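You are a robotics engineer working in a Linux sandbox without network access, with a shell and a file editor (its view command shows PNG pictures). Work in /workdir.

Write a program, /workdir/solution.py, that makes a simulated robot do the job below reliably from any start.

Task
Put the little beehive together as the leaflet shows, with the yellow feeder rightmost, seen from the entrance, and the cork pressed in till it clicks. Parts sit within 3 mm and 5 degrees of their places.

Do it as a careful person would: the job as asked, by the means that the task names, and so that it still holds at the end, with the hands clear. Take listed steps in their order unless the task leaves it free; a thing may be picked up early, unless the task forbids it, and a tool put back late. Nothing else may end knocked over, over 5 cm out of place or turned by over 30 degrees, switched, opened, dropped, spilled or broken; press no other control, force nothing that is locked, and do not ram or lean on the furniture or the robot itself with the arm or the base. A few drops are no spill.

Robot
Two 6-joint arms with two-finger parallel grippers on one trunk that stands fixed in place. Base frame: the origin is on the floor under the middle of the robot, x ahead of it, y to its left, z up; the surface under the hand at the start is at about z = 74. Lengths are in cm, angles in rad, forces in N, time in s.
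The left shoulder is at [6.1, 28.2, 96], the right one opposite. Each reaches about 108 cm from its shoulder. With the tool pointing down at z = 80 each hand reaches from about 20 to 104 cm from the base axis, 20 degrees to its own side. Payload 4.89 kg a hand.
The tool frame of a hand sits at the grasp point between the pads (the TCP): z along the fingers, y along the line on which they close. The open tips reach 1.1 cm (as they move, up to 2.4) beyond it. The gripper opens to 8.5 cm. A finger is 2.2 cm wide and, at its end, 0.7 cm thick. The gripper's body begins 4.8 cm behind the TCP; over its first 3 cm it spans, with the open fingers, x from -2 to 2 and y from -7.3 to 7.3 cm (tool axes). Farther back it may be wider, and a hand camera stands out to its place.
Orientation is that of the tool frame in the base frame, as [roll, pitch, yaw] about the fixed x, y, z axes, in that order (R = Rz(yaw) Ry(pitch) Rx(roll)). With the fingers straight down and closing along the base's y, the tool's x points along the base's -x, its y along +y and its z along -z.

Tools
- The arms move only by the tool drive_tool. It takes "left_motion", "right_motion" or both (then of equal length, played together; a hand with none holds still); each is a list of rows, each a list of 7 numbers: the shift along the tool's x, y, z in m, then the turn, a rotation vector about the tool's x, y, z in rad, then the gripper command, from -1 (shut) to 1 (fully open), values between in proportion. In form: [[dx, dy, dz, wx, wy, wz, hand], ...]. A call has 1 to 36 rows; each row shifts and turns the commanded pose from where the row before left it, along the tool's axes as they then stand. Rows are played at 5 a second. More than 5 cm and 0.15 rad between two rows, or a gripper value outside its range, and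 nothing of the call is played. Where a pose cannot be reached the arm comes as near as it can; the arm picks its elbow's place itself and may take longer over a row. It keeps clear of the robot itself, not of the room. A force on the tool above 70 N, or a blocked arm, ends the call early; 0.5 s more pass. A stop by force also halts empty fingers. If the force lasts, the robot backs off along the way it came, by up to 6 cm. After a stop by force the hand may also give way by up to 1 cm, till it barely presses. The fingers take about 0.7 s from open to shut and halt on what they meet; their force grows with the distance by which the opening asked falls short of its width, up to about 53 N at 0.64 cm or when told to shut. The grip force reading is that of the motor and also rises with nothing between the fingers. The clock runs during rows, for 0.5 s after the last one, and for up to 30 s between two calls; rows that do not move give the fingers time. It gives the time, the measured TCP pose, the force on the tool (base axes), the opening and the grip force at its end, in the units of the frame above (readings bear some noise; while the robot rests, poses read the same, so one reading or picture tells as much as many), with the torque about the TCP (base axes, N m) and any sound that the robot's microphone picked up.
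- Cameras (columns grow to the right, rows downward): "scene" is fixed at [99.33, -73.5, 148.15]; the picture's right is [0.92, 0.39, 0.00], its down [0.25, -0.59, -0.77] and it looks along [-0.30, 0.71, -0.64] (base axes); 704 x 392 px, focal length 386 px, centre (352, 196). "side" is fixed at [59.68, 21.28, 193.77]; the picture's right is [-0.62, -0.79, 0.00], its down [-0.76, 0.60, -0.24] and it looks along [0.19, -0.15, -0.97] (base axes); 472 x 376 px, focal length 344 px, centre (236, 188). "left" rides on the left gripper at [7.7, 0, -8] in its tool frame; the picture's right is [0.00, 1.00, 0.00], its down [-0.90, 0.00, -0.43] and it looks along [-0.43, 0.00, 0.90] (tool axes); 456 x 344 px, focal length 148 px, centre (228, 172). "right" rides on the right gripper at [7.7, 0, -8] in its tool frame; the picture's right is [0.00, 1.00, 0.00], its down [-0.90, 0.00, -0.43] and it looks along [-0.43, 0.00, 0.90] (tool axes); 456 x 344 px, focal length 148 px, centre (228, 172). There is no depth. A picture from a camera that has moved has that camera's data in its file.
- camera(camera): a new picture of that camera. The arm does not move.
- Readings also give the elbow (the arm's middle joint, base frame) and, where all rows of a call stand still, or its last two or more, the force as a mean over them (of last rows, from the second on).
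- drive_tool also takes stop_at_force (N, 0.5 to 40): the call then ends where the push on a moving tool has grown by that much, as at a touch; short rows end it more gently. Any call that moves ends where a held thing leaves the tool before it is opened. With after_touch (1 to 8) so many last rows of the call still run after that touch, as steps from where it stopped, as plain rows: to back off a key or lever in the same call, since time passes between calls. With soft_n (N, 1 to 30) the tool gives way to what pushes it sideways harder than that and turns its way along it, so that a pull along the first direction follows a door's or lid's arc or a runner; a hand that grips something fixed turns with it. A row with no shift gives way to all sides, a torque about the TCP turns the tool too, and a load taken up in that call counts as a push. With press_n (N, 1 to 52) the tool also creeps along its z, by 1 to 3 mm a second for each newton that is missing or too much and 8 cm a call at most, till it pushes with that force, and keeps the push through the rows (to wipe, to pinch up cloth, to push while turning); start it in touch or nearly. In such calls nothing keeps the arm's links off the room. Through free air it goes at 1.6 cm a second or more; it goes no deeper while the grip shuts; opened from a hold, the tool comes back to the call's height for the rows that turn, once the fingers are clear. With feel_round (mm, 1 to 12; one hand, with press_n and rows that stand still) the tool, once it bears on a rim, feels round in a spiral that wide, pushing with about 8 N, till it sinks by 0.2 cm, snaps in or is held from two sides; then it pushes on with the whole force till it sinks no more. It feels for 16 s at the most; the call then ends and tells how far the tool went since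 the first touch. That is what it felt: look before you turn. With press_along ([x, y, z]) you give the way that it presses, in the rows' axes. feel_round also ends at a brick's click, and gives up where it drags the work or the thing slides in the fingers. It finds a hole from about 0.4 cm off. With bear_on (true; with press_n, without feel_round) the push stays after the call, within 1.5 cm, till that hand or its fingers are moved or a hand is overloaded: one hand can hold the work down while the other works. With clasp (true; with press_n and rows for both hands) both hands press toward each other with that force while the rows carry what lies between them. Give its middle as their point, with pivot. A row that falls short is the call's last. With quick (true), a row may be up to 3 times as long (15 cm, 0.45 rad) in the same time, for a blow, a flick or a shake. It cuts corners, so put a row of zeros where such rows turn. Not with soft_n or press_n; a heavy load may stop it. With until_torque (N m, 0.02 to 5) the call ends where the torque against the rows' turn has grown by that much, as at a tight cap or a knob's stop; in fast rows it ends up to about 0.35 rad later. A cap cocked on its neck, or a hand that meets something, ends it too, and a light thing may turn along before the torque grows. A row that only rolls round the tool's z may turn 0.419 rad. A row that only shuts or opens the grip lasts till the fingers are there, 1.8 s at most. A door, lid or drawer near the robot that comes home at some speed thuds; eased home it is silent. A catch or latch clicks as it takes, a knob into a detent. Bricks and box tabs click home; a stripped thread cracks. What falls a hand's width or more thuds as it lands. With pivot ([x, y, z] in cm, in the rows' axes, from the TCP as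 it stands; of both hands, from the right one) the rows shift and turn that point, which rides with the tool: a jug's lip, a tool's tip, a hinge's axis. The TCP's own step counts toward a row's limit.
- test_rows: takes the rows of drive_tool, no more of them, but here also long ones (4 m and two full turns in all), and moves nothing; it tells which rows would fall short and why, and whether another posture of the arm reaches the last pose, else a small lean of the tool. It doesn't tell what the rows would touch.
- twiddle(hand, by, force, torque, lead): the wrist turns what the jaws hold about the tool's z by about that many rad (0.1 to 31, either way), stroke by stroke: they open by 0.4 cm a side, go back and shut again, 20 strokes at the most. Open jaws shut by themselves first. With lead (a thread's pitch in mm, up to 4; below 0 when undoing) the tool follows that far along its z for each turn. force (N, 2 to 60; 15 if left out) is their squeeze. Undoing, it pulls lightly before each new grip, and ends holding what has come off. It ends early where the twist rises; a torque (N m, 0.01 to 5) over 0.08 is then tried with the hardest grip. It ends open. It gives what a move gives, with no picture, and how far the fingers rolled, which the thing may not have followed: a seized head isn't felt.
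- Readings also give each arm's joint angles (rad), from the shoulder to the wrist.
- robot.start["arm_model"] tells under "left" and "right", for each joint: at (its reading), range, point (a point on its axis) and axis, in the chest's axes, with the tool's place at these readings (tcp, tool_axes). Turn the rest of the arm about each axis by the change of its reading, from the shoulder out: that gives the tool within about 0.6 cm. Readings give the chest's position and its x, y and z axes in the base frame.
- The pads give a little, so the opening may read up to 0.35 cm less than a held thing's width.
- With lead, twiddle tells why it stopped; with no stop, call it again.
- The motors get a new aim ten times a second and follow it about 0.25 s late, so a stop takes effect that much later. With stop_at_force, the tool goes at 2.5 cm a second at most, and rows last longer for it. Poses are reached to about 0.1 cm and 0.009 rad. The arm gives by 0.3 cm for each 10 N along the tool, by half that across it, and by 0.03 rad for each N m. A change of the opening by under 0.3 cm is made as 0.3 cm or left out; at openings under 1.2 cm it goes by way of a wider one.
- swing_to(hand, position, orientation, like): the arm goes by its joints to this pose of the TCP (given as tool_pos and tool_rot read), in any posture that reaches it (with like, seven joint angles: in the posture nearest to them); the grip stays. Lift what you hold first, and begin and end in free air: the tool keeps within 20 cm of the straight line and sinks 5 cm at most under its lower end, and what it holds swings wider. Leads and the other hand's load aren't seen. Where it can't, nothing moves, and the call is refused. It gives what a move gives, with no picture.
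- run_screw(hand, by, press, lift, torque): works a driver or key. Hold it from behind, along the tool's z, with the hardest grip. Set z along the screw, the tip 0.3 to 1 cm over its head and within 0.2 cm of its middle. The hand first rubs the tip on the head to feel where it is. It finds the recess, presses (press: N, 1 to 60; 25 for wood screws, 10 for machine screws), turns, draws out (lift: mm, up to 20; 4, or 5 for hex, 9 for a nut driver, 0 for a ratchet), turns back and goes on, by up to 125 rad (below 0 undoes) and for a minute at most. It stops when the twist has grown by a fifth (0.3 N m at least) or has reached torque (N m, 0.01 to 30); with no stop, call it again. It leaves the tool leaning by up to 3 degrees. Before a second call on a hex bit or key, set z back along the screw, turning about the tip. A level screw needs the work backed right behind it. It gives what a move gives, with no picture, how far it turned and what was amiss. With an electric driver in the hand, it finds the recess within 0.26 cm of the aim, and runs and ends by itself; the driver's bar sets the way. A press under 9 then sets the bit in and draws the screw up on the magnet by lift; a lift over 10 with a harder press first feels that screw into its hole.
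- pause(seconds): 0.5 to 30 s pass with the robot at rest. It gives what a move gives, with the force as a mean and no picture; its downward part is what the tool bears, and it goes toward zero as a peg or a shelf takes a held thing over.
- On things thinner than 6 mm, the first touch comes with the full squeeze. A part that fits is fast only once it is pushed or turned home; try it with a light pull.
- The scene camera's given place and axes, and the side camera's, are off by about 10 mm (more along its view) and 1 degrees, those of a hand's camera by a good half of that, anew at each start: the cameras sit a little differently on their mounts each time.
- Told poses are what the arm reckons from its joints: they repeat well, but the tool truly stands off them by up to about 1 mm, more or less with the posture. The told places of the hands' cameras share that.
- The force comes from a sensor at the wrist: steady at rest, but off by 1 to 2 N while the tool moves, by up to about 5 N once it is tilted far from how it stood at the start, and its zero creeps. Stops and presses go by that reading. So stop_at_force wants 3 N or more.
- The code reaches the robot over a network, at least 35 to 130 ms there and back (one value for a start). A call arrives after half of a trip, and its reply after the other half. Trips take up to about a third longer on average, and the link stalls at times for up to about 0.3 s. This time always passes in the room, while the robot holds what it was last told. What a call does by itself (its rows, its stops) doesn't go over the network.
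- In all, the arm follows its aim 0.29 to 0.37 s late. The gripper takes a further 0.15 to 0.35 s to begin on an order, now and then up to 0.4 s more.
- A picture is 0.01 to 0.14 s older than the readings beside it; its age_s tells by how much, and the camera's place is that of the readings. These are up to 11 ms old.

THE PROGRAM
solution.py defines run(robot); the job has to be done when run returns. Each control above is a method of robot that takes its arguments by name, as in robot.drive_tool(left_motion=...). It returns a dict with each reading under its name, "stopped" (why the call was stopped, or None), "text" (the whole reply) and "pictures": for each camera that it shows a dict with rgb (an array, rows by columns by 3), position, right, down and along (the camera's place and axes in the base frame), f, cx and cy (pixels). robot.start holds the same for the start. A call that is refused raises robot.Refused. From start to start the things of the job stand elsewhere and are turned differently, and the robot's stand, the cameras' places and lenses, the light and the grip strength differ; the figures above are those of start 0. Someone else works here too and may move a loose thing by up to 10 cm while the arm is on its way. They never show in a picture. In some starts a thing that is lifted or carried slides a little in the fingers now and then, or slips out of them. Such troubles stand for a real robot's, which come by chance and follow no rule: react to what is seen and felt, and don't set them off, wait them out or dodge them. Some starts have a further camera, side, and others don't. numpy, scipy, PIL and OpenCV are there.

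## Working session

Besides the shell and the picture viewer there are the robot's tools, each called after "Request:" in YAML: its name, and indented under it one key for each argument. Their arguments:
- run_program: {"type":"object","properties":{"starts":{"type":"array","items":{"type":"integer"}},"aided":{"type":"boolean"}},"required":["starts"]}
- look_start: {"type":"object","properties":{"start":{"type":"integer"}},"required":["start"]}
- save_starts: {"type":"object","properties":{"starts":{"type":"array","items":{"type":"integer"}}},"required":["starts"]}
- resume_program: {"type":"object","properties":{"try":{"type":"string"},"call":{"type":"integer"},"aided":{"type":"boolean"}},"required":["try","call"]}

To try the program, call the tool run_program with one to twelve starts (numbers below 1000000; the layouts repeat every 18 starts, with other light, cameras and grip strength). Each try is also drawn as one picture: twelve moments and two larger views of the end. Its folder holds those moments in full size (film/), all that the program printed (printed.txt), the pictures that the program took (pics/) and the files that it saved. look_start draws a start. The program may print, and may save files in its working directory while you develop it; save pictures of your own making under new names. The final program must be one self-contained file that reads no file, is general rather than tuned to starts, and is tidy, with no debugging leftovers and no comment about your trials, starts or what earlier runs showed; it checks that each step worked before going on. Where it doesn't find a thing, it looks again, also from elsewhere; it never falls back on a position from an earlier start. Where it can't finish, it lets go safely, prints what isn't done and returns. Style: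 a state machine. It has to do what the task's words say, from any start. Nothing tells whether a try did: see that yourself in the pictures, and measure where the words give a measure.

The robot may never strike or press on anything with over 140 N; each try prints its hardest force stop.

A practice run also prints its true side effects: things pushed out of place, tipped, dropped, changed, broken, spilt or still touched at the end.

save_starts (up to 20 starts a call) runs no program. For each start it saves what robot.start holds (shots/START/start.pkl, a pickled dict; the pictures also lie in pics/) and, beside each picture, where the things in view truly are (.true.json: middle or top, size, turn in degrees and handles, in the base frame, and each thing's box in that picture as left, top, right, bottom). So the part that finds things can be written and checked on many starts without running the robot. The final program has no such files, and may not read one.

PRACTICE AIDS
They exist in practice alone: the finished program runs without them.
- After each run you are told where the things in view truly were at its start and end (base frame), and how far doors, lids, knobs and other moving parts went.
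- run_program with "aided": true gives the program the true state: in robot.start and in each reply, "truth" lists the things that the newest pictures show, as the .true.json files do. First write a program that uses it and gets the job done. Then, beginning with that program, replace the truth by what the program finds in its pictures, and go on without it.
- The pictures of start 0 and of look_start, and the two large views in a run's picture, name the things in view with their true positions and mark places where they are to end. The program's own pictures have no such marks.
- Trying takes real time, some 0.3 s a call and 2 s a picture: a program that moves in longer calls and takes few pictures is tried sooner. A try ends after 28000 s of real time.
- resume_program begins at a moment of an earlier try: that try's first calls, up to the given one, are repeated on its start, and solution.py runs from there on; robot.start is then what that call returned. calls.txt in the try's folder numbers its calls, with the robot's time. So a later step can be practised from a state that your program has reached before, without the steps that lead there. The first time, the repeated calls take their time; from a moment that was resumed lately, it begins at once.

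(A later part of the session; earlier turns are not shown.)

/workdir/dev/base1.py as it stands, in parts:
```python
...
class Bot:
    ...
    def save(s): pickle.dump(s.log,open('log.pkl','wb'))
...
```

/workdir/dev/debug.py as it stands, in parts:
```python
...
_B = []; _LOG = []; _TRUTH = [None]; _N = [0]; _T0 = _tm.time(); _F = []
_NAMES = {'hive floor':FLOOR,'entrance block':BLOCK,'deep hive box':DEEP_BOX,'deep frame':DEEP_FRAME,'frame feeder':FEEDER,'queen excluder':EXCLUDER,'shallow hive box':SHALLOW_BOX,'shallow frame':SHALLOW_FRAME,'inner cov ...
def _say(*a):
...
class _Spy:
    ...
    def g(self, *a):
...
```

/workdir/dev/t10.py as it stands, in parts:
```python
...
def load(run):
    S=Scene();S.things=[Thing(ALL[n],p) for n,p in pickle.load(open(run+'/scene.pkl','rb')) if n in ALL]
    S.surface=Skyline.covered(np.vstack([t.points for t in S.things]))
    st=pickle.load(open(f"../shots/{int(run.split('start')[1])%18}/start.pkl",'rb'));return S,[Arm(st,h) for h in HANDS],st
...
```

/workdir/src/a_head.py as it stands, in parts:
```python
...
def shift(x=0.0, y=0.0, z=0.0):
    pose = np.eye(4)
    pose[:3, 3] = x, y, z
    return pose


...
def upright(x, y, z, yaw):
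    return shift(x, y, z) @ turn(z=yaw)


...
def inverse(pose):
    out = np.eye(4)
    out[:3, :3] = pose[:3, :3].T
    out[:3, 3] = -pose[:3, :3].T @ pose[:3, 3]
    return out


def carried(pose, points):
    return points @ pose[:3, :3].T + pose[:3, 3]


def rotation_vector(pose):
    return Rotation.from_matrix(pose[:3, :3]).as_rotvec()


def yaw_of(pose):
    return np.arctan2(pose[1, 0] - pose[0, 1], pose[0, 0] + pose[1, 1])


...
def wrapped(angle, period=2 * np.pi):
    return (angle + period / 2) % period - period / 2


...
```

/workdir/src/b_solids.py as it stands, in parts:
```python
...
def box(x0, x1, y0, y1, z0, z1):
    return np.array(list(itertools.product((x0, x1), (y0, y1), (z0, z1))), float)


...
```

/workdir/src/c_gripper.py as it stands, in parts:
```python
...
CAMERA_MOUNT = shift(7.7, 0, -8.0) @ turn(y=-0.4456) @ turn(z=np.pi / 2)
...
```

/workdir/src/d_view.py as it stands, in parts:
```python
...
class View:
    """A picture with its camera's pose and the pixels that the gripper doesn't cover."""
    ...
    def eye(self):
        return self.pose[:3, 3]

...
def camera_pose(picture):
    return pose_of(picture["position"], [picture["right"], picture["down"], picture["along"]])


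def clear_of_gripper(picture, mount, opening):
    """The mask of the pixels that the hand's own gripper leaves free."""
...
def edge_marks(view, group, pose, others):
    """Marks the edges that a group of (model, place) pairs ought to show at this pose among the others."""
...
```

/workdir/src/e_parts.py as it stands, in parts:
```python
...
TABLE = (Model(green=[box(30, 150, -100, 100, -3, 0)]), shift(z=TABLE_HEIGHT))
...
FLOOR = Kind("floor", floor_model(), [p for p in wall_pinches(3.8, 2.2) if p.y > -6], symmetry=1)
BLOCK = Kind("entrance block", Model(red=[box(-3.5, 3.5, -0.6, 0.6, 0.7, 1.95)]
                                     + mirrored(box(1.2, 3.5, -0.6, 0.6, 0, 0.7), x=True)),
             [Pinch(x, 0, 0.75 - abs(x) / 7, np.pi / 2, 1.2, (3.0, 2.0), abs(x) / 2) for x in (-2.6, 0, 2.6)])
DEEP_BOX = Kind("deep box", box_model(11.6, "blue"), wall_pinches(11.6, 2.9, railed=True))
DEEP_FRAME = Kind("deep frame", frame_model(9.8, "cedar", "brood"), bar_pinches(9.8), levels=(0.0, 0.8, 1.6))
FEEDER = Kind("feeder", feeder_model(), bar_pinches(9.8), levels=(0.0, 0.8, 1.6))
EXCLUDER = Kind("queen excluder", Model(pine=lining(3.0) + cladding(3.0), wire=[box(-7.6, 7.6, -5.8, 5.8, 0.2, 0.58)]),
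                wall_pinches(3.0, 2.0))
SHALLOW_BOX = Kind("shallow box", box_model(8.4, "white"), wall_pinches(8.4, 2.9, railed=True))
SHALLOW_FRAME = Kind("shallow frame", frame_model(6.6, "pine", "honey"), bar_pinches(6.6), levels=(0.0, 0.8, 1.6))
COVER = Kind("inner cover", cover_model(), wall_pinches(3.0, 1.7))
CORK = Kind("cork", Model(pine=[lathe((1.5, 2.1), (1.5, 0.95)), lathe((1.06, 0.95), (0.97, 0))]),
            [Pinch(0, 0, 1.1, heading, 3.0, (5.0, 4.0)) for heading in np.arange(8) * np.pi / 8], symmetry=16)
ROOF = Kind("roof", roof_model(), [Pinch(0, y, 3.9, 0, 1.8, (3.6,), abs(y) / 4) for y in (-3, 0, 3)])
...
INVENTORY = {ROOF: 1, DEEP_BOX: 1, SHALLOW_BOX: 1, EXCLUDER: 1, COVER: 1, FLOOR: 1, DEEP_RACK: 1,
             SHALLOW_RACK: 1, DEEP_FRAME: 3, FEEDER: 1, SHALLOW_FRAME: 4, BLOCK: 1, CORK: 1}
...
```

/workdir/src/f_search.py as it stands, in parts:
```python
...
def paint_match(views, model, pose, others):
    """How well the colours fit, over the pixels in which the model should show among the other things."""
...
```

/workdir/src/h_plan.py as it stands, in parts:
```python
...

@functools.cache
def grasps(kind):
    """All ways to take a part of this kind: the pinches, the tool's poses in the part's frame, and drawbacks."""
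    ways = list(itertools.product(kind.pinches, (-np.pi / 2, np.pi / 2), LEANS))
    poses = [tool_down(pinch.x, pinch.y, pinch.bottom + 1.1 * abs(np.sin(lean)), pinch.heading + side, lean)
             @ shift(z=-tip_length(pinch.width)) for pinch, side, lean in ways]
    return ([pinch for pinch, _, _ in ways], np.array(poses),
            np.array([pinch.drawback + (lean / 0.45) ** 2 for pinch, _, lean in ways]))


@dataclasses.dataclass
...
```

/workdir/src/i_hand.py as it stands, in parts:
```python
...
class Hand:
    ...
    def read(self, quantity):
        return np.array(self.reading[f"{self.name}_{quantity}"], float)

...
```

```bash
cd /workdir && ls runs/ && sed -n '/== entrance block/,$p' runs/008_start20/trace.txt | grep -v 'fit #' | grep -v '^    #' | cut -c1-200 | head -90
```

```text
002_start5
003_start0
004_start0
005_start0
006_start19
006_start20
006_start21
006_start22
006_start23
006_start24
006_start25
006_start27
006_start28
006_start29
006_start32
006_start33
007_start1
008_start0
008_start20
008_start28
== entrance block at [63.37 -0.97 74.11 -0.05 -0.04 91.36] left lean 0 cant 0 Pinch(x=0, y=0, bottom=0.75, heading=1.5707963267948966, width=1.2, openings=(3.0, 2.0), drawback=0.0) open 3.0/3.0 cost 0
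APPROACH #20 real 45
      locate entrance block True err [ 0.13 -0.01 -0.02] yaw 0.1 tilt 0.1/0
GRASP #24 real 58
      locate entrance block True err [ 0.18  0.02 -0.03] yaw -0.0 tilt 0.1/0
      hold [-0.11 -0.03  0.19  0.17 -0.98 -0.24] err [ 0.05  0.12 -0.17] yaw 0.3 tilt 1.0/0
CARRY #30 real 64
      hold [-0.1  -0.04  0.14  0.54 -0.86 -0.18] err [ 0.14  0.14 -0.13] yaw -0.0 tilt 0.7/1
      hive [79.13  5.53 74.1  -0.05  0.   83.98] err [ 0.12 -0.03  0.1 ] yaw -0.0 tilt 0.0/0
SEAT #34 real 68
      hold [ 0.12 -0.05 -0.34  0.42 -2.19 -0.19] err [ 0.11 -0.07  0.35] yaw 0.1 tilt 1.6/1
      hive [79.13  5.53 74.11 -0.12 -0.01 84.01] err [ 0.11 -0.02  0.11] yaw 0.0 tilt 0.1/0
      lower (-0.5, array([0., 0., 0.])) -> 0.99
      hold [ 0.18 -0.08 -0.38 -0.98  2.98 -0.13] err [-0.02 -0.35  0.45] yaw 0.6 tilt 5.6/3
      hive [79.12  5.54 74.1  -0.31 -0.02 84.04] err [ 0.11 -0.01  0.11] yaw 0.0 tilt 0.3/0
      lower (-0.5, array([0., 0., 0.])) -> 0.80
      hold [ 0.04 -0.06 -0.11 -1.73  0.3   0.13] err [ 0.01 -0.02  0.15] yaw -0.2 tilt 2.5/3
      hive [79.13  5.53 74.1   0.09 -0.39 84.06] err [ 0.01 -0.24  0.1 ] yaw -0.9 tilt 0.4/0
      lower (-0.5, array([0., 0., 0.])) -> 0.65
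      hold [-0.07 -0.07  0.08 -2.11 -1.09  0.26] err [ 0.01  0.08 -0.09] yaw 0.2 tilt 1.5/2
      hive [79.14  5.53 74.09 -0.33 -0.13 84.06] err [ 0.02 -0.12  0.1 ] yaw 0.1 tilt 0.3/0
      lower (-0.5, array([0., 0., 0.])) -> -0.05
CHECK #55 real 92
      hive [79.15  5.49 74.06 -0.07 -0.02 83.8 ] err [0.03 0.03 0.06] yaw -0.2 tilt 0.1/0
  CHECK entrance block (np.float64(0.702070691420937), array([-0.03, -0.31,  0.53]), np.float64(0.8078386143034635)) BAD err [-0.02 -0.31  0.57] yaw -1.0 tilt 4.5/0
CHOOSE #56 real 93
== entrance block at [85.47  4.42 75.79 -3.22  3.76 82.92] left lean 0 cant 0 Pinch(x=0, y=0, bottom=0.75, heading=1.5707963267948966, width=1.2, openings=(3.0, 2.0), drawback=0.0) open 3.0/3.0 cost 0
APPROACH #56 real 93
      locate entrance block True err [ 0.01 -0.5   0.91] yaw -0.6 tilt 7.0/0
GRASP #59 real 95
      locate entrance block True err [ 0.01 -0.48  0.82] yaw -0.2 tilt 6.9/0
      hold [-0.32 -0.04  0.8  -0.58 -6.74 -0.17] err [ 0.12 -0.03  0.05] yaw -0.3 tilt 0.5/3
CARRY #65 real 101
      hold [-0.36 -0.06  0.79 -0.86 -7.26 -0.16] err [0.13 0.06 0.06] yaw -0.3 tilt 0.4/3
      hive [79.17  5.5  74.1  -0.11 -0.07 83.74] err [0.06 0.04 0.1 ] yaw -0.3 tilt 0.1/0
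SEAT #69 real 106
      hold [-0.32 -0.07  0.8  -1.43 -7.21 -0.21] err [ 0.12 -0.02  0.04] yaw -0.3 tilt 0.4/2
      hive [79.17  5.5  74.09 -0.06 -0.07 83.74] err [0.05 0.03 0.1 ] yaw -0.3 tilt 0.1/0
      lower (-0.5, array([0., 0., 0.])) -> -0.04
CHECK #75 real 113
      hive [79.16  5.5  74.07  0.06 -0.02 83.7 ] err [0.05 0.03 0.07] yaw -0.3 tilt 0.1/0
  CHECK entrance block (np.float64(0.7332808240764949), array([-0.08, -0.33,  0.75]), np.float64(1.1143944241942734)) BAD err [ 0.05 -0.34  0.79] yaw -1.2 tilt 5.9/0
CHOOSE #76 real 114
== entrance block at [85.43  4.37 76.02 -3.95  5.03 82.74] left lean 0 cant 0 Pinch(x=0, y=0, bottom=0.75, heading=1.5707963267948966, width=1.2, openings=(3.0, 2.0), drawback=0.0) open 3.0/3.0 cost 0
APPROACH #76 real 114
      locate entrance block True err [-0.   -0.57  1.26] yaw -0.5 tilt 9.3/0
GRASP #79 real 115
      locate entrance block True err [ 0.05 -0.52  1.09] yaw -0.3 tilt 8.7/0
      hold [-0.29 -0.    0.93  0.7  -8.65 -0.01] err [0.07 0.04 0.13] yaw -0.0 tilt 0.6/0
CARRY #86 real 122
      hold [-0.29 -0.01  1.    0.77 -9.03  0.06] err [0.06 0.03 0.01] yaw 0.3 tilt 0.5/0
      hive [79.16  5.51 74.07 -0.11 -0.09 83.75] err [0.05 0.04 0.08] yaw -0.2 tilt 0.1/0
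SEAT #90 real 126
      hold [-0.29 -0.03  0.95  0.76 -8.67  0.19] err [0.09 0.02 0.09] yaw -0.1 tilt 0.5/1
      hive [79.17  5.51 74.07 -0.13 -0.06 83.75] err [0.06 0.05 0.08] yaw -0.3 tilt 0.1/0
      lower (-0.5, array([0., 0., 0.])) -> -0.01
CHECK #96 real 135
      hive [79.17  5.51 74.07  0.02 -0.07 83.72] err [0.06 0.04 0.07] yaw -0.3 tilt 0.1/0
  CHECK entrance block (np.float64(0.619715242442537), array([-0.07, -0.83,  1.13]), np.float64(1.2252631427050602)) BAD err [ 0.06 -0.73  1.18] yaw -0.6 tilt 1.4/0
CHOOSE #97 real 136
== entrance block at [85.45  3.95 76.41 -1.12  1.11 83.39] left lean 0 cant 0 Pinch(x=0, y=0, bottom=0.75, heading=1.5707963267948966, width=1.2, openings=(3.0, 2.0), drawback=0.0) open 3.0/3.0 cost 0
APPROACH #97 real 136
      locate entrance block True err [ 0.06 -0.59  1.23] yaw -0.3 tilt 8.1/0
GRASP #100 real 137
      locate entrance block True err [ 0.11 -0.47  1.02] yaw -0.0 tilt 8.1/0
      hold [-0.45 -0.05  1.05  0.26 -7.65 -0.35] err [ 0.09  0.06 -0.02] yaw 0.1 tilt 0.6/1
CARRY #106 real 143
      hold [-0.47 -0.04  1.01  0.2  -7.93 -0.15] err [0.06 0.06 0.02] yaw 0.3 tilt 0.4/1
      hive [79.17  5.5  74.09 -0.11 -0.12 83.72] err [0.06 0.04 0.1 ] yaw -0.3 tilt 0.1/0
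SEAT #110 real 147
      hold [-0.46 -0.06  1.06  0.39 -8.09 -0.08] err [0.14 0.   0.05] yaw -0.4 tilt 0.3/0
      hive [79.19  5.5  74.09 -0.12 -0.11 83.72] err [0.07 0.03 0.09] yaw -0.3 tilt 0.1/0
      lower (-0.5, array([0., 0., 0.])) -> -0.10
CHECK #116 real 155
      hive [79.18  5.52 74.07  0.03 -0.06 83.7 ] err [0.07 0.05 0.07] yaw -0.3 tilt 0.1/0
  CHECK entrance block (np.float64(0.7605433384521879), array([-0.07, -0.28,  0.71]), np.float64(1.0546474256113072)) BAD err [ 0.07 -0.26  0.76] yaw -0.4 tilt 5.5/0
CHOOSE #117 real 155
== entrance block at [85.47  4.44 75.99 -4.2   4.35 83.54] left lean 0 cant 0 Pinch(x=0, y=0, bottom=0.75, heading=1.5707963267948966, width=1.2, openings=(3.0, 2.0), drawback=0.0) open 3.0/3.0 cost 0
APPROACH #117 real 155
      locate entrance block True err [ 0.02 -0.44  1.07] yaw -0.8 tilt 7.8/0
GRASP #119 real 156
      locate entrance block True err [ 0.02 -0.46  0.98] yaw -0.4 tilt 7.8/0
      hold [-0.36 -0.03  0.86  0.26 -7.51 -0.41] err [0.08 0.04 0.07] yaw -0.1 tilt 0.7/1
CARRY #126 real 164
      hold [-0.31 -0.03  0.93  0.24 -7.82 -0.41] err [0.05 0.03 0.05] yaw 0.5 tilt 0.8/1
      hive [79.15  5.47 74.07 -0.1  -0.09 83.68] err [0.04 0.01 0.07] yaw -0.3 tilt 0.1/0
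SEAT #130 real 169
      hold [-0.38 -0.04  0.94  0.19 -7.89 -0.46] err [ 0.09  0.07 -0.02] yaw -0.0 tilt 0.1/1
      hive [79.16  5.48 74.08 -0.24 -0.03 83.72] err [0.04 0.02 0.08] yaw -0.3 tilt 0.2/0
      lower (-0.5, array([0., 0., 0.])) -> -0.08
```

View /workdir/start0/pics/000_scene.png

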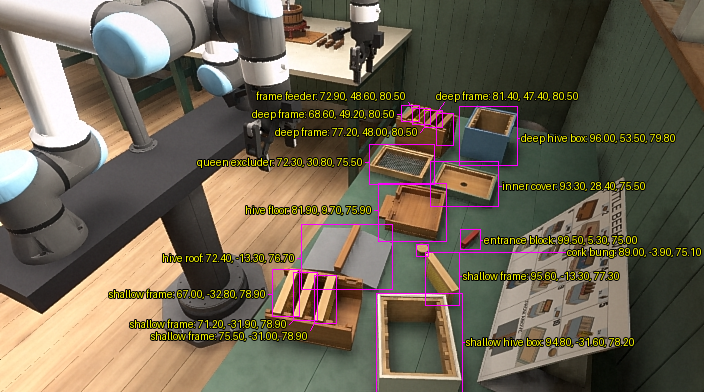

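```bash
cd /workdir && cat dev/overlay.py && cat > dev/fl.py <<'EOF'
"""load fits of a debug run"""
import sys, pickle, json, glob, numpy as np, cv2
sys.path.insert(0,'/workdir')
import importlib.util, os
os.system('cd /workdir && cat src/[a-z]_*.py > /tmp/S.py')
sys.path.insert(0,'/tmp')
import S
from S import *
from PIL import Image
np.set_printoptions(precision=2, suppress=True, linewidth=200)
KINDS={k.name:k for k in INVENTORY}
MODELS={k.name:k.model for k in INVENTORY}; MODELS['table']=TABLE[0]
NAMES = {'hive floor':FLOOR,'entrance block':BLOCK,'deep hive box':DEEP_BOX,'deep frame':DEEP_FRAME,'frame feeder':FEEDER,'queen excluder':EXCLUDER,'shallow hive box':SHALLOW_BOX,'shallow frame':SHALLOW_FRAME,'inner cover':COVER,'cork bung':CORK,'hive roof':ROOF}
def unpack(L): return [(MODELS[n],p) for n,p in L]
def picture(run,n,hand):
    f=f'/workdir/runs/{run}/pics/{n:03d}_{hand}'
    d=json.load(open(f+'.json')); d['rgb']=np.array(Image.open(f+'.png').convert('RGB')); return d
def view(run,v):
    n,pose,opening,hand,mount,carrying=v
    p=picture(run,n,hand)
    w=View(p,pose,clear_of_gripper(p,CAMERA_MOUNT@mount,opening)); w.carrying=unpack(carrying); w.n=n; w.raw=p['rgb']; w.mount=mount; w.opening=opening; w.hand=hand
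    return w
def fits(run): return pickle.load(open(f'/workdir/runs/{run}/fits.pkl','rb'))
def six(T): return np.r_[T[:3, 3], np.degrees(rotation_vector(T))]
def truth_of(kind,pose,truth):
    c = carried(pose, kind.model.middle)
    T = [t for t in truth or [] if NAMES.get(t['name']) is kind]
    return min(T, key=lambda t: np.linalg.norm(t['centre'] - c)) if T else None
def true_pose(kind,pose,truth):
    t=truth_of(kind,pose,truth)
    yaw=yaw_of(pose)+wrapped(np.radians(t['yaw'])-yaw_of(pose),np.pi)
    return upright(*t['centre'],yaw)@shift(*-kind.model.middle)
def draw(v,sets,others,scale=4,pad=25,box=None):
    """sets: list of (group,pose,colour)"""
    im=cv2.resize(v.raw,None,fx=scale,fy=scale,interpolation=cv2.INTER_CUBIC); P=[]
    for group,pose,col in sets:
        m=edge_marks(v,group,pose,others)
        for p,w in zip(m.pixels,m.weights):
            q=((p+0.5)*scale-0.5); cv2.circle(im,(int(q[0]*16),int(q[1]*16)),16,col,-1,cv2.LINE_AA,4)
        P.append(m.pixels)
    P=np.vstack(P)
    a=np.maximum(P.min(0)-pad,0).astype(int)*scale; b=(P.max(0)+pad).astype(int)*scale
    if box: a=np.array(box[:2])*scale; b=np.array(box[2:])*scale
    return im[a[1]:b[1],a[0]:b[0]]
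def side(ims,f):
    H=max(i.shape[0] for i in ims)
    Image.fromarray(np.hstack([np.pad(i,((0,H-i.shape[0]),(0,4),(0,0))) for i in ims])).save(f)
EOF
cat > dev/t20.py <<'EOF'
from fl import *
run='008_start20'
F=fits(run)
ims=[]
for f in F:
    if f['n'] in (56,) and f['group'][0][0]=='entrance block' or f['n']==26:
        v=view(run,f['views'][-1]); g=unpack(f['group']); o=unpack(f['others'])
        tp=true_pose(BLOCK,f['pose'],f['truth'])
        print(f['n'],six(f['pose']),six(tp),f['match'],v.eye, six(v.mount))
        ims.append(draw(v,[(g,f['pose'],(255,0,255)),(g,tp,(0,255,255))],o,scale=8,pad=12))
print([f['n'] for f in F])
side(ims,'/tmp/a.png')
EOF
export OMP_NUM_THREADS=1 OPENBLAS_NUM_THREADS=1; cd dev && python t20.py
```

```text
from pmodels import *
from ba import load,corr
CAL={'left':np.array([-0.004,-0.374,-0.12,-0.0048,-0.0036,-0.0001]),'right':np.array([-0.0117,-0.0934,0.3919,0.0034,0.0035,-0.012])}
def overlay(f,things,which,S=5,pad=8,crop=None,cal=None,maxw=900):
    c=load(f);R,t=corr(c,CAL['left' if 'left' in f else 'right'] if cal is None else cal)
    P=np.vstack([carried(things[i][1],things[i][0].points) for i in which])
    d=np.linalg.norm(P-t,axis=1);dep=cast(things,t,(P-t)/d[:,None])[0];P=P[dep>d-0.03]
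    q=(P-t)@R;uv=147.5*q[:,:2]/q[:,2:]+[227.5,171.5]
    if crop is None:
        lo=np.maximum(uv.min(0)-pad,0).astype(int);hi=np.minimum(uv.max(0)+pad,[456,344]).astype(int)
    else: lo=np.array(crop[:2]);hi=np.array(crop[2:])
    S=min(S,maxw/max(hi-lo))
    im=c['img'][lo[1]:hi[1],lo[0]:hi[0]];im=cv2.resize(im,None,fx=S,fy=S,interpolation=cv2.INTER_CUBIC)
    im=(255*np.clip(im/np.percentile(im,99.7),0,1)**0.8).astype('u1')
    for p in ((uv-lo+0.5)*S-0.5): cv2.circle(im,tuple(int(round(v)) for v in p),1,(255,0,255),-1)
    return im
def tile(ims,cols):
    rows=[ims[i:i+cols] for i in range(0,len(ims),cols)]
    W=max(sum(i.shape[1] for i in r) for r in rows);out=[]
    for r in rows:
        h=max(i.shape[0] for i in r);o=np.zeros((h,W,3),'u1');x=0
        for i in r:o[:i.shape[0],x:x+i.shape[1]]=i;x+=i.shape[1]
        out.append(o)
    return np.vstack(out)Traceback (most recent call last):
  File "/workdir/dev/t20.py", line 7, in <module>
    v=view(run,f['views'][-1]); g=unpack(f['group']); o=unpack(f['others'])
  File "/workdir/dev/fl.py", line 20, in view
    p=picture(run,n,hand)
  File "/workdir/dev/fl.py", line 17, in picture
    d=json.load(open(f+'.json')); d['rgb']=np.array(Image.open(f+'.png').convert('RGB')); return d
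                ~~~~^^^^^^^^^^^
FileNotFoundError: [Errno 2] No such file or directory: '/workdir/runs/008_start20/pics/056_left.json'
```

```bash
cd /workdir && ls runs/008_start20 runs/008_start20/pics | head -40; cat runs/008_start20/pics/026_left.json | head -c 600
```

```text
runs/008_start20:
calls.txt
film
film.png
fits.pkl
pics
printed.txt
solution.py
trace.txt

runs/008_start20/pics:
000_left.json
000_left.png
000_right.json
000_right.png
000_scene.json
000_scene.png
000_side.json
000_side.png
001_left.json
001_left.png
005_left.json
005_left.png
007_left.json
007_left.png
010_left.json
010_left.png
012_left.json
012_left.png
013_right.json
013_right.png
017_right.json
017_right.png
019_right.json
019_right.png
021_right.json
021_right.png
024_right.json
024_right.png
030_left.jsoncat: runs/008_start20/pics/026_left.json: No such file or directory
```

```bash
cd /workdir && python - <<'EOF'
import re
s=open('dev/fl.py').read()
s=s.replace("""def view(run,v):
    n,pose,opening,hand,mount,carrying=v
    p=picture(run,n,hand)
""","""@functools.cache
def index(run,hand):
    fs=sorted(glob.glob(f'/workdir/runs/{run}/pics/*_{hand}.json'))
    return [int(os.path.basename(f).split('_')[0]) for f in fs], np.array([camera_pose(json.load(open(f))) for f in fs])
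def view(run,v):
    n,pose,opening,hand,mount,carrying=v
    ns,P=index(run,hand)
    d=np.abs(P-pose@inverse(mount)).max(axis=(1,2))
    p=picture(run,ns[int(d.argmin())],hand)
""")
open('dev/fl.py','w').write(s)
EOF
export OMP_NUM_THREADS=1 OPENBLAS_NUM_THREADS=1; cd dev && python t20.py; head -30 ../runs/008_start20/calls.txt | cut -c1-150
```

```text
56 [85.47  4.42 75.79 -3.22  3.76 82.92] [85.5   4.8  75.23  0.    0.   84.  ] 0.702070691420937 [84.12 -2.54 89.73] [ 0.13  0.02 -0.05  0.14 -0.31  0.22]
[24, 27, 30, 33, 33, 35, 35, 40, 40, 45, 45, 50, 50, 56, 56, 59, 62, 65, 68, 68, 70, 70, 76, 76, 79, 82, 86, 89, 89, 91, 91, 97, 97, 100, 103, 106, 109, 109, 111, 111, 117, 117, 119, 122, 126, 129, 129, 131, 131, 137, 137, 139, 142, 146, 149, 149, 151, 151, 157, 157, 160, 163, 167, 170, 170, 172, 172, 178, 178, 181, 184]
1 0.1 s camera
2 3.0 s drive_tool
3 5.3 s drive_tool
4 5.4 s camera
5 7.2 s drive_tool
6 7.2 s camera
7 10.5 s drive_tool
8 10.6 s camera
9 12.3 s drive_tool
10 12.4 s camera
11 12.6 s camera
12 14.7 s drive_tool
13 17.6 s drive_tool
14 17.7 s camera
15 19.4 s drive_tool
16 19.5 s camera
17 22.6 s drive_tool
18 22.7 s camera
19 24.4 s drive_tool
20 24.5 s camera
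21 46.5 s drive_tool
22 50.6 s drive_tool
23 52.3 s drive_tool
24 52.4 s camera
25 53.6 s drive_tool
26 55.9 s drive_tool
27 56.0 s camera
28 57.7 s drive_tool
29 59.6 s drive_tool
30 59.8 s camera
```

View /tmp/a.png

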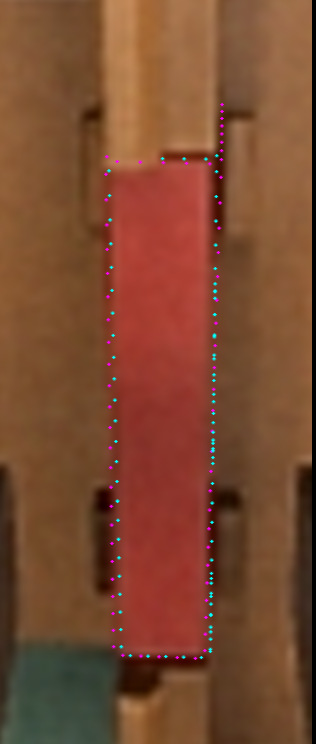

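```bash
cd /workdir && cat > dev/t21.py <<'EOF'
from fl import *
for run in ('008_start0','008_start20','008_start28'):
    F=fits(run); out=[]
    for f in F:
        if len(f['group'])==1 and np.allclose(f['group'][0][1],np.eye(4)) and f['reaches']==(12,5,2):
            v=[view(run,x) for x in f['views']]; g=unpack(f['group']); o=unpack(f['others'])
            out.append((f['group'][0][0][:5],round(float(f['match']),2),round(float(paint_match(v,g[0][0],f['pose'],o)),2)))
    print(run,out)
EOF
export OMP_NUM_THREADS=1 OPENBLAS_NUM_THREADS=1; cd dev && python t21.py; sed -n '/^SEAT #34/,/^CHECK/p' ../runs/008_start20/trace.txt | grep '^    #' | cut -c1-170
```

```text
008_start0 [('floor', 0.79, 0.42), ('floor', 0.65, 0.38), ('floor', 0.82, 0.67), ('entra', 0.94, 0.42), ('entra', 0.9, 0.24)]
008_start20 [('entra', 0.97, 0.72), ('entra', 0.96, 0.58), ('entra', 0.67, 0.78), ('entra', 0.72, 0.52), ('entra', 0.67, 0.72), ('entra', 0.75, 0.6), ('entra', 0.61, 0.72), ('entra', 0.7, 0.6), ('entra', 0.69, 0.81), ('entra', 0.75, 0.53), ('entra', 0.67, 0.72), ('entra', 0.67, 0.49), ('entra', 0.68, 0.72), ('entra', 0.73, 0.5), ('entra', 0.54, 0.67), ('entra', 0.67, 0.5)]
008_start28 [('entra', 0.95, 0.88), ('entra', 0.95, 0.63), ('entra', 0.66, 0.87), ('entra', 0.73, 0.65), ('entra', 0.66, 0.85), ('entra', 0.74, 0.6)]
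    #36 t66 l rows 2 {'stop_at_force': 6.0} [85.43, 4.96, 83.3] w 1.18 F [-0.1, -0.2, 0.1] T [0.02, -0.02, 0.0]
    #37 t69 l rows 9 {'stop_at_force': 6.0} [85.49, 5.01, 79.68] w 1.18 F [-0.2, -0.2, 0.0] T [0.02, -0.02, 0.0]
    #38 t70 l rows 11 {'stop_at_force': 6.0} [85.51, 4.98, 79.2] w 1.18 F [-0.1, -0.6, 0.4] T [0.09, -0.01, 0.0] stopped in row 6 (left hand): TOUCH
    #39 t72 l rows 4 {'stop_at_force': 14} [85.49, 5.03, 80.41] w 1.18 F [0.1, -0.1, -0.1] T [0.02, 0.03, 0.0]
    #41 t73 l rows 2 {'stop_at_force': 6.0} [85.44, 5.05, 80.41] w 1.18 F [0.5, -0.4, -0.2] T [0.06, 0.06, 0.0]
    #42 t75 l rows 3 {'stop_at_force': 6.0} [85.37, 5.09, 79.69] w 1.18 F [0.4, 0.1, 0.0] T [-0.02, 0.05, -0.01]
    #43 t77 l rows 12 {'stop_at_force': 6.0} [85.45, 5.08, 78.99] w 1.18 F [0.1, 0.0, 0.8] T [-0.03, 0.02, 0.01] stopped in row 8 (left hand): TOUCH
    #44 t78 l rows 4 {'stop_at_force': 14} [85.47, 5.14, 80.19] w 1.18 F [0.1, -0.4, -0.2] T [0.07, 0.02, -0.02]
    #46 t80 l rows 2 {'stop_at_force': 6.0} [85.39, 4.87, 80.22] w 1.18 F [0.1, 0.2, -0.2] T [0.01, -0.01, 0.0]
    #47 t81 l rows 2 {'stop_at_force': 6.0} [85.39, 4.85, 79.87] w 1.18 F [-0.2, 0.0, 0.4] T [0.0, -0.02, -0.01]
    #48 t83 l rows 11 {'stop_at_force': 6.0} [85.44, 4.85, 79.09] w 1.18 F [0.2, 0.3, 0.7] T [-0.05, 0.03, -0.01] stopped in row 8 (left hand): TOUCH
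    #49 t84 l rows 4 {'stop_at_force': 14} [85.42, 4.86, 80.25] w 1.18 F [-0.5, -0.4, -0.2] T [0.05, -0.07, -0.02]
    #51 t86 l rows 2 {'stop_at_force': 6.0} [85.52, 4.85, 80.33] w 1.18 F [-0.2, 0.3, 0.0] T [0.08, -0.03, -0.01]
    #52 t87 l rows 2 {'stop_at_force': 6.0} [85.4, 4.77, 80.09] w 1.18 F [0.7, 1.3, 0.8] T [0.02, 0.01, 0.01]
    #53 t90 l rows 11 {'stop_at_force': 6.0} [85.37, 4.85, 78.59] w 1.18 F [0.2, -0.2, 0.4] T [0.03, 0.04, 0.0] stopped in row 11 (left hand): TOUCH
    #54 t91 l rows 2  [85.37, 4.86, 78.59] w 2.96 F [0.2, -0.2, 0.2] T [0.02, 0.03, 0.0]
    #55 t94 l rows 8 {'stop_at_force': 8} [85.37, 4.87, 81.57] w 2.96 F [0.0, -0.1, 0.0] T [0.01, 0.02, -0.01]
```

```bash
cd /workdir && cat > solution.py <<'EOF'
import numpy as np
def run(robot):
    def go(rows, tag, **k):
        r = robot.drive_tool(left_motion=[[x/100, y/100, z/100, 0, 0, 0, 1] for x, y, z in rows], **k)
        print(tag, r['left_tool_pos'], np.round(r['left_tool_rot'], 3).tolist())
    go([(0,0,0)]*2, 'zero')
    go([(3,-2,1)]*6+[(0,0,0)], 'long')
    for _ in range(3): go([(0,0,0)]*2, 'zero')
    for _ in range(3): go([(0.1,0,0),(0,0,0)], 'x.1')
    for _ in range(3): go([(0,0.1,0),(0,0,0)], 'y.1')
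    for _ in range(2): go([(0,-0.05,0),(0,0,0)], 'y-.05')
    for _ in range(3): go([(0,0,0.3)]*5+[(0,0,0)], 'z1.5', stop_at_force=4)
    for _ in range(3): go([(0,0,-0.3)]*5+[(0,0,0)], 'z-1.5', stop_at_force=4)
    go([(0,0,0)]*10, 'zero10')
    go([(0,0,0)]*10, 'zero10')
EOF
```

```text
(no output)
```

Request:
run_program:
  starts: [20]
  aided: true

```text
start 20: the program ran to its end; ended at 32 s after 21 calls; force stops 0; side effects: none; picture: runs/009_start20/film.png
truly, at the start (base frame, cm): hive floor middle [80.5, 5.4, 75.9], turned 84.0 degrees; entrance block middle [63.2, -0.9, 75.0], turned -89.0 degrees; deep hive box middle [101.1, 49.0, 79.8], turned 103.0 degrees; deep frame middle [70.6, 43.7, 80.5], turned -20.0 degrees; deep frame middle [78.7, 40.8, 80.5], turned -20.0 degrees; deep frame middle [82.7, 39.3, 80.5], turned -20.0 degrees; frame feeder middle [74.6, 42.2, 80.5], turned -20.0 degrees; queen excluder middle [73.3, 24.0, 75.5], turned 0.0 degrees; shallow hive box middle [97.1, -35.0, 78.2], turned -151.0 degrees; shallow frame middle [68.1, -31.9, 78.9], turned -10.0 degrees; shallow frame middle [72.4, -32.6, 78.9], turned -10.0 degrees; shallow frame middle [76.6, -33.4, 78.9], turned -10.0 degrees; shallow frame middle [93.2, -16.9, 77.3], turned 144.0 degrees; inner cover middle [105.0, 18.4, 75.5], turned 2.0 degrees; hive roof middle [72.7, -14.8, 76.7], turned 3.0 degrees; cork bung middle [65.0, 12.0, 75.1], turned 175.0 degrees
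truly, at the end (base frame, cm): hive floor middle [80.5, 5.4, 75.9], turned 84.0 degrees; entrance block middle [63.2, -0.9, 75.0], turned -89.0 degrees; deep hive box middle [101.1, 49.0, 79.8], turned 103.0 degrees; deep frame middle [70.6, 43.7, 80.5], turned -20.0 degrees; deep frame middle [78.7, 40.8, 80.5], turned -20.0 degrees; deep frame middle [82.7, 39.3, 80.5], turned -20.0 degrees; frame feeder middle [74.6, 42.2, 80.5], turned -20.0 degrees; queen excluder middle [73.3, 24.0, 75.5], turned 0.0 degrees; shallow hive box middle [97.1, -35.0, 78.2], turned -151.0 degrees; shallow frame middle [68.1, -31.9, 78.9], turned -10.0 degrees; shallow frame middle [72.4, -32.6, 78.9], turned -10.0 degrees; shallow frame middle [76.6, -33.4, 78.9], turned -10.0 degrees; shallow frame middle [93.2, -16.9, 77.3], turned 144.0 degrees; inner cover middle [105.0, 18.4, 75.5], turned 2.0 degrees; hive roof middle [72.7, -14.8, 76.7], turned 3.0 degrees; cork bung middle [65.0, 12.0, 75.1], turned 175.0 degrees
zero [64.63, 36.57, 100.35] [3.141, 0.002, 3.14]
long [46.63, 24.6, 94.31] [3.141, 0.002, -3.142]
zero [46.61, 24.58, 94.32] [-3.14, 0.002, 3.14]
zero [46.61, 24.58, 94.31] [-3.14, 0.002, 3.14]
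zero [46.61, 24.58, 94.32] [-3.14, 0.002, 3.14]
x.1 [46.53, 24.58, 94.3] [-3.14, 0.002, 3.14]
x.1 [46.39, 24.62, 94.32] [-3.14, 0.002, 3.14]
x.1 [46.29, 24.52, 94.3] [-3.14, 0.002, 3.14]
y.1 [46.32, 24.63, 94.31] [-3.14, 0.002, 3.14]
y.1 [46.34, 24.71, 94.31] [-3.14, 0.002, 3.14]
y.1 [46.33, 24.8, 94.35] [-3.14, 0.002, 3.14]
y-.05 [46.33, 24.8, 94.35] [-3.14, 0.002, 3.14]
y-.05 [46.33, 24.8, 94.35] [-3.14, 0.002, 3.14]
z1.5 [46.35, 24.73, 92.82] [-3.14, 0.002, 3.14]
z1.5 [46.31, 24.74, 91.33] [-3.14, 0.002, 3.14]
z1.5 [46.36, 24.72, 89.85] [-3.14, 0.002, 3.14]
z-1.5 [46.34, 24.74, 91.34] [-3.14, 0.002, 3.14]
z-1.5 [46.35, 24.74, 92.86] [-3.14, 0.002, 3.14]
z-1.5 [46.3, 24.72, 94.33] [-3.14, 0.002, 3.14]
zero10 [46.3, 24.72, 94.33] [-3.14, 0.002, 3.14]
zero10 [46.3, 24.72, 94.33] [-3.14, 0.002, 3.14]
```

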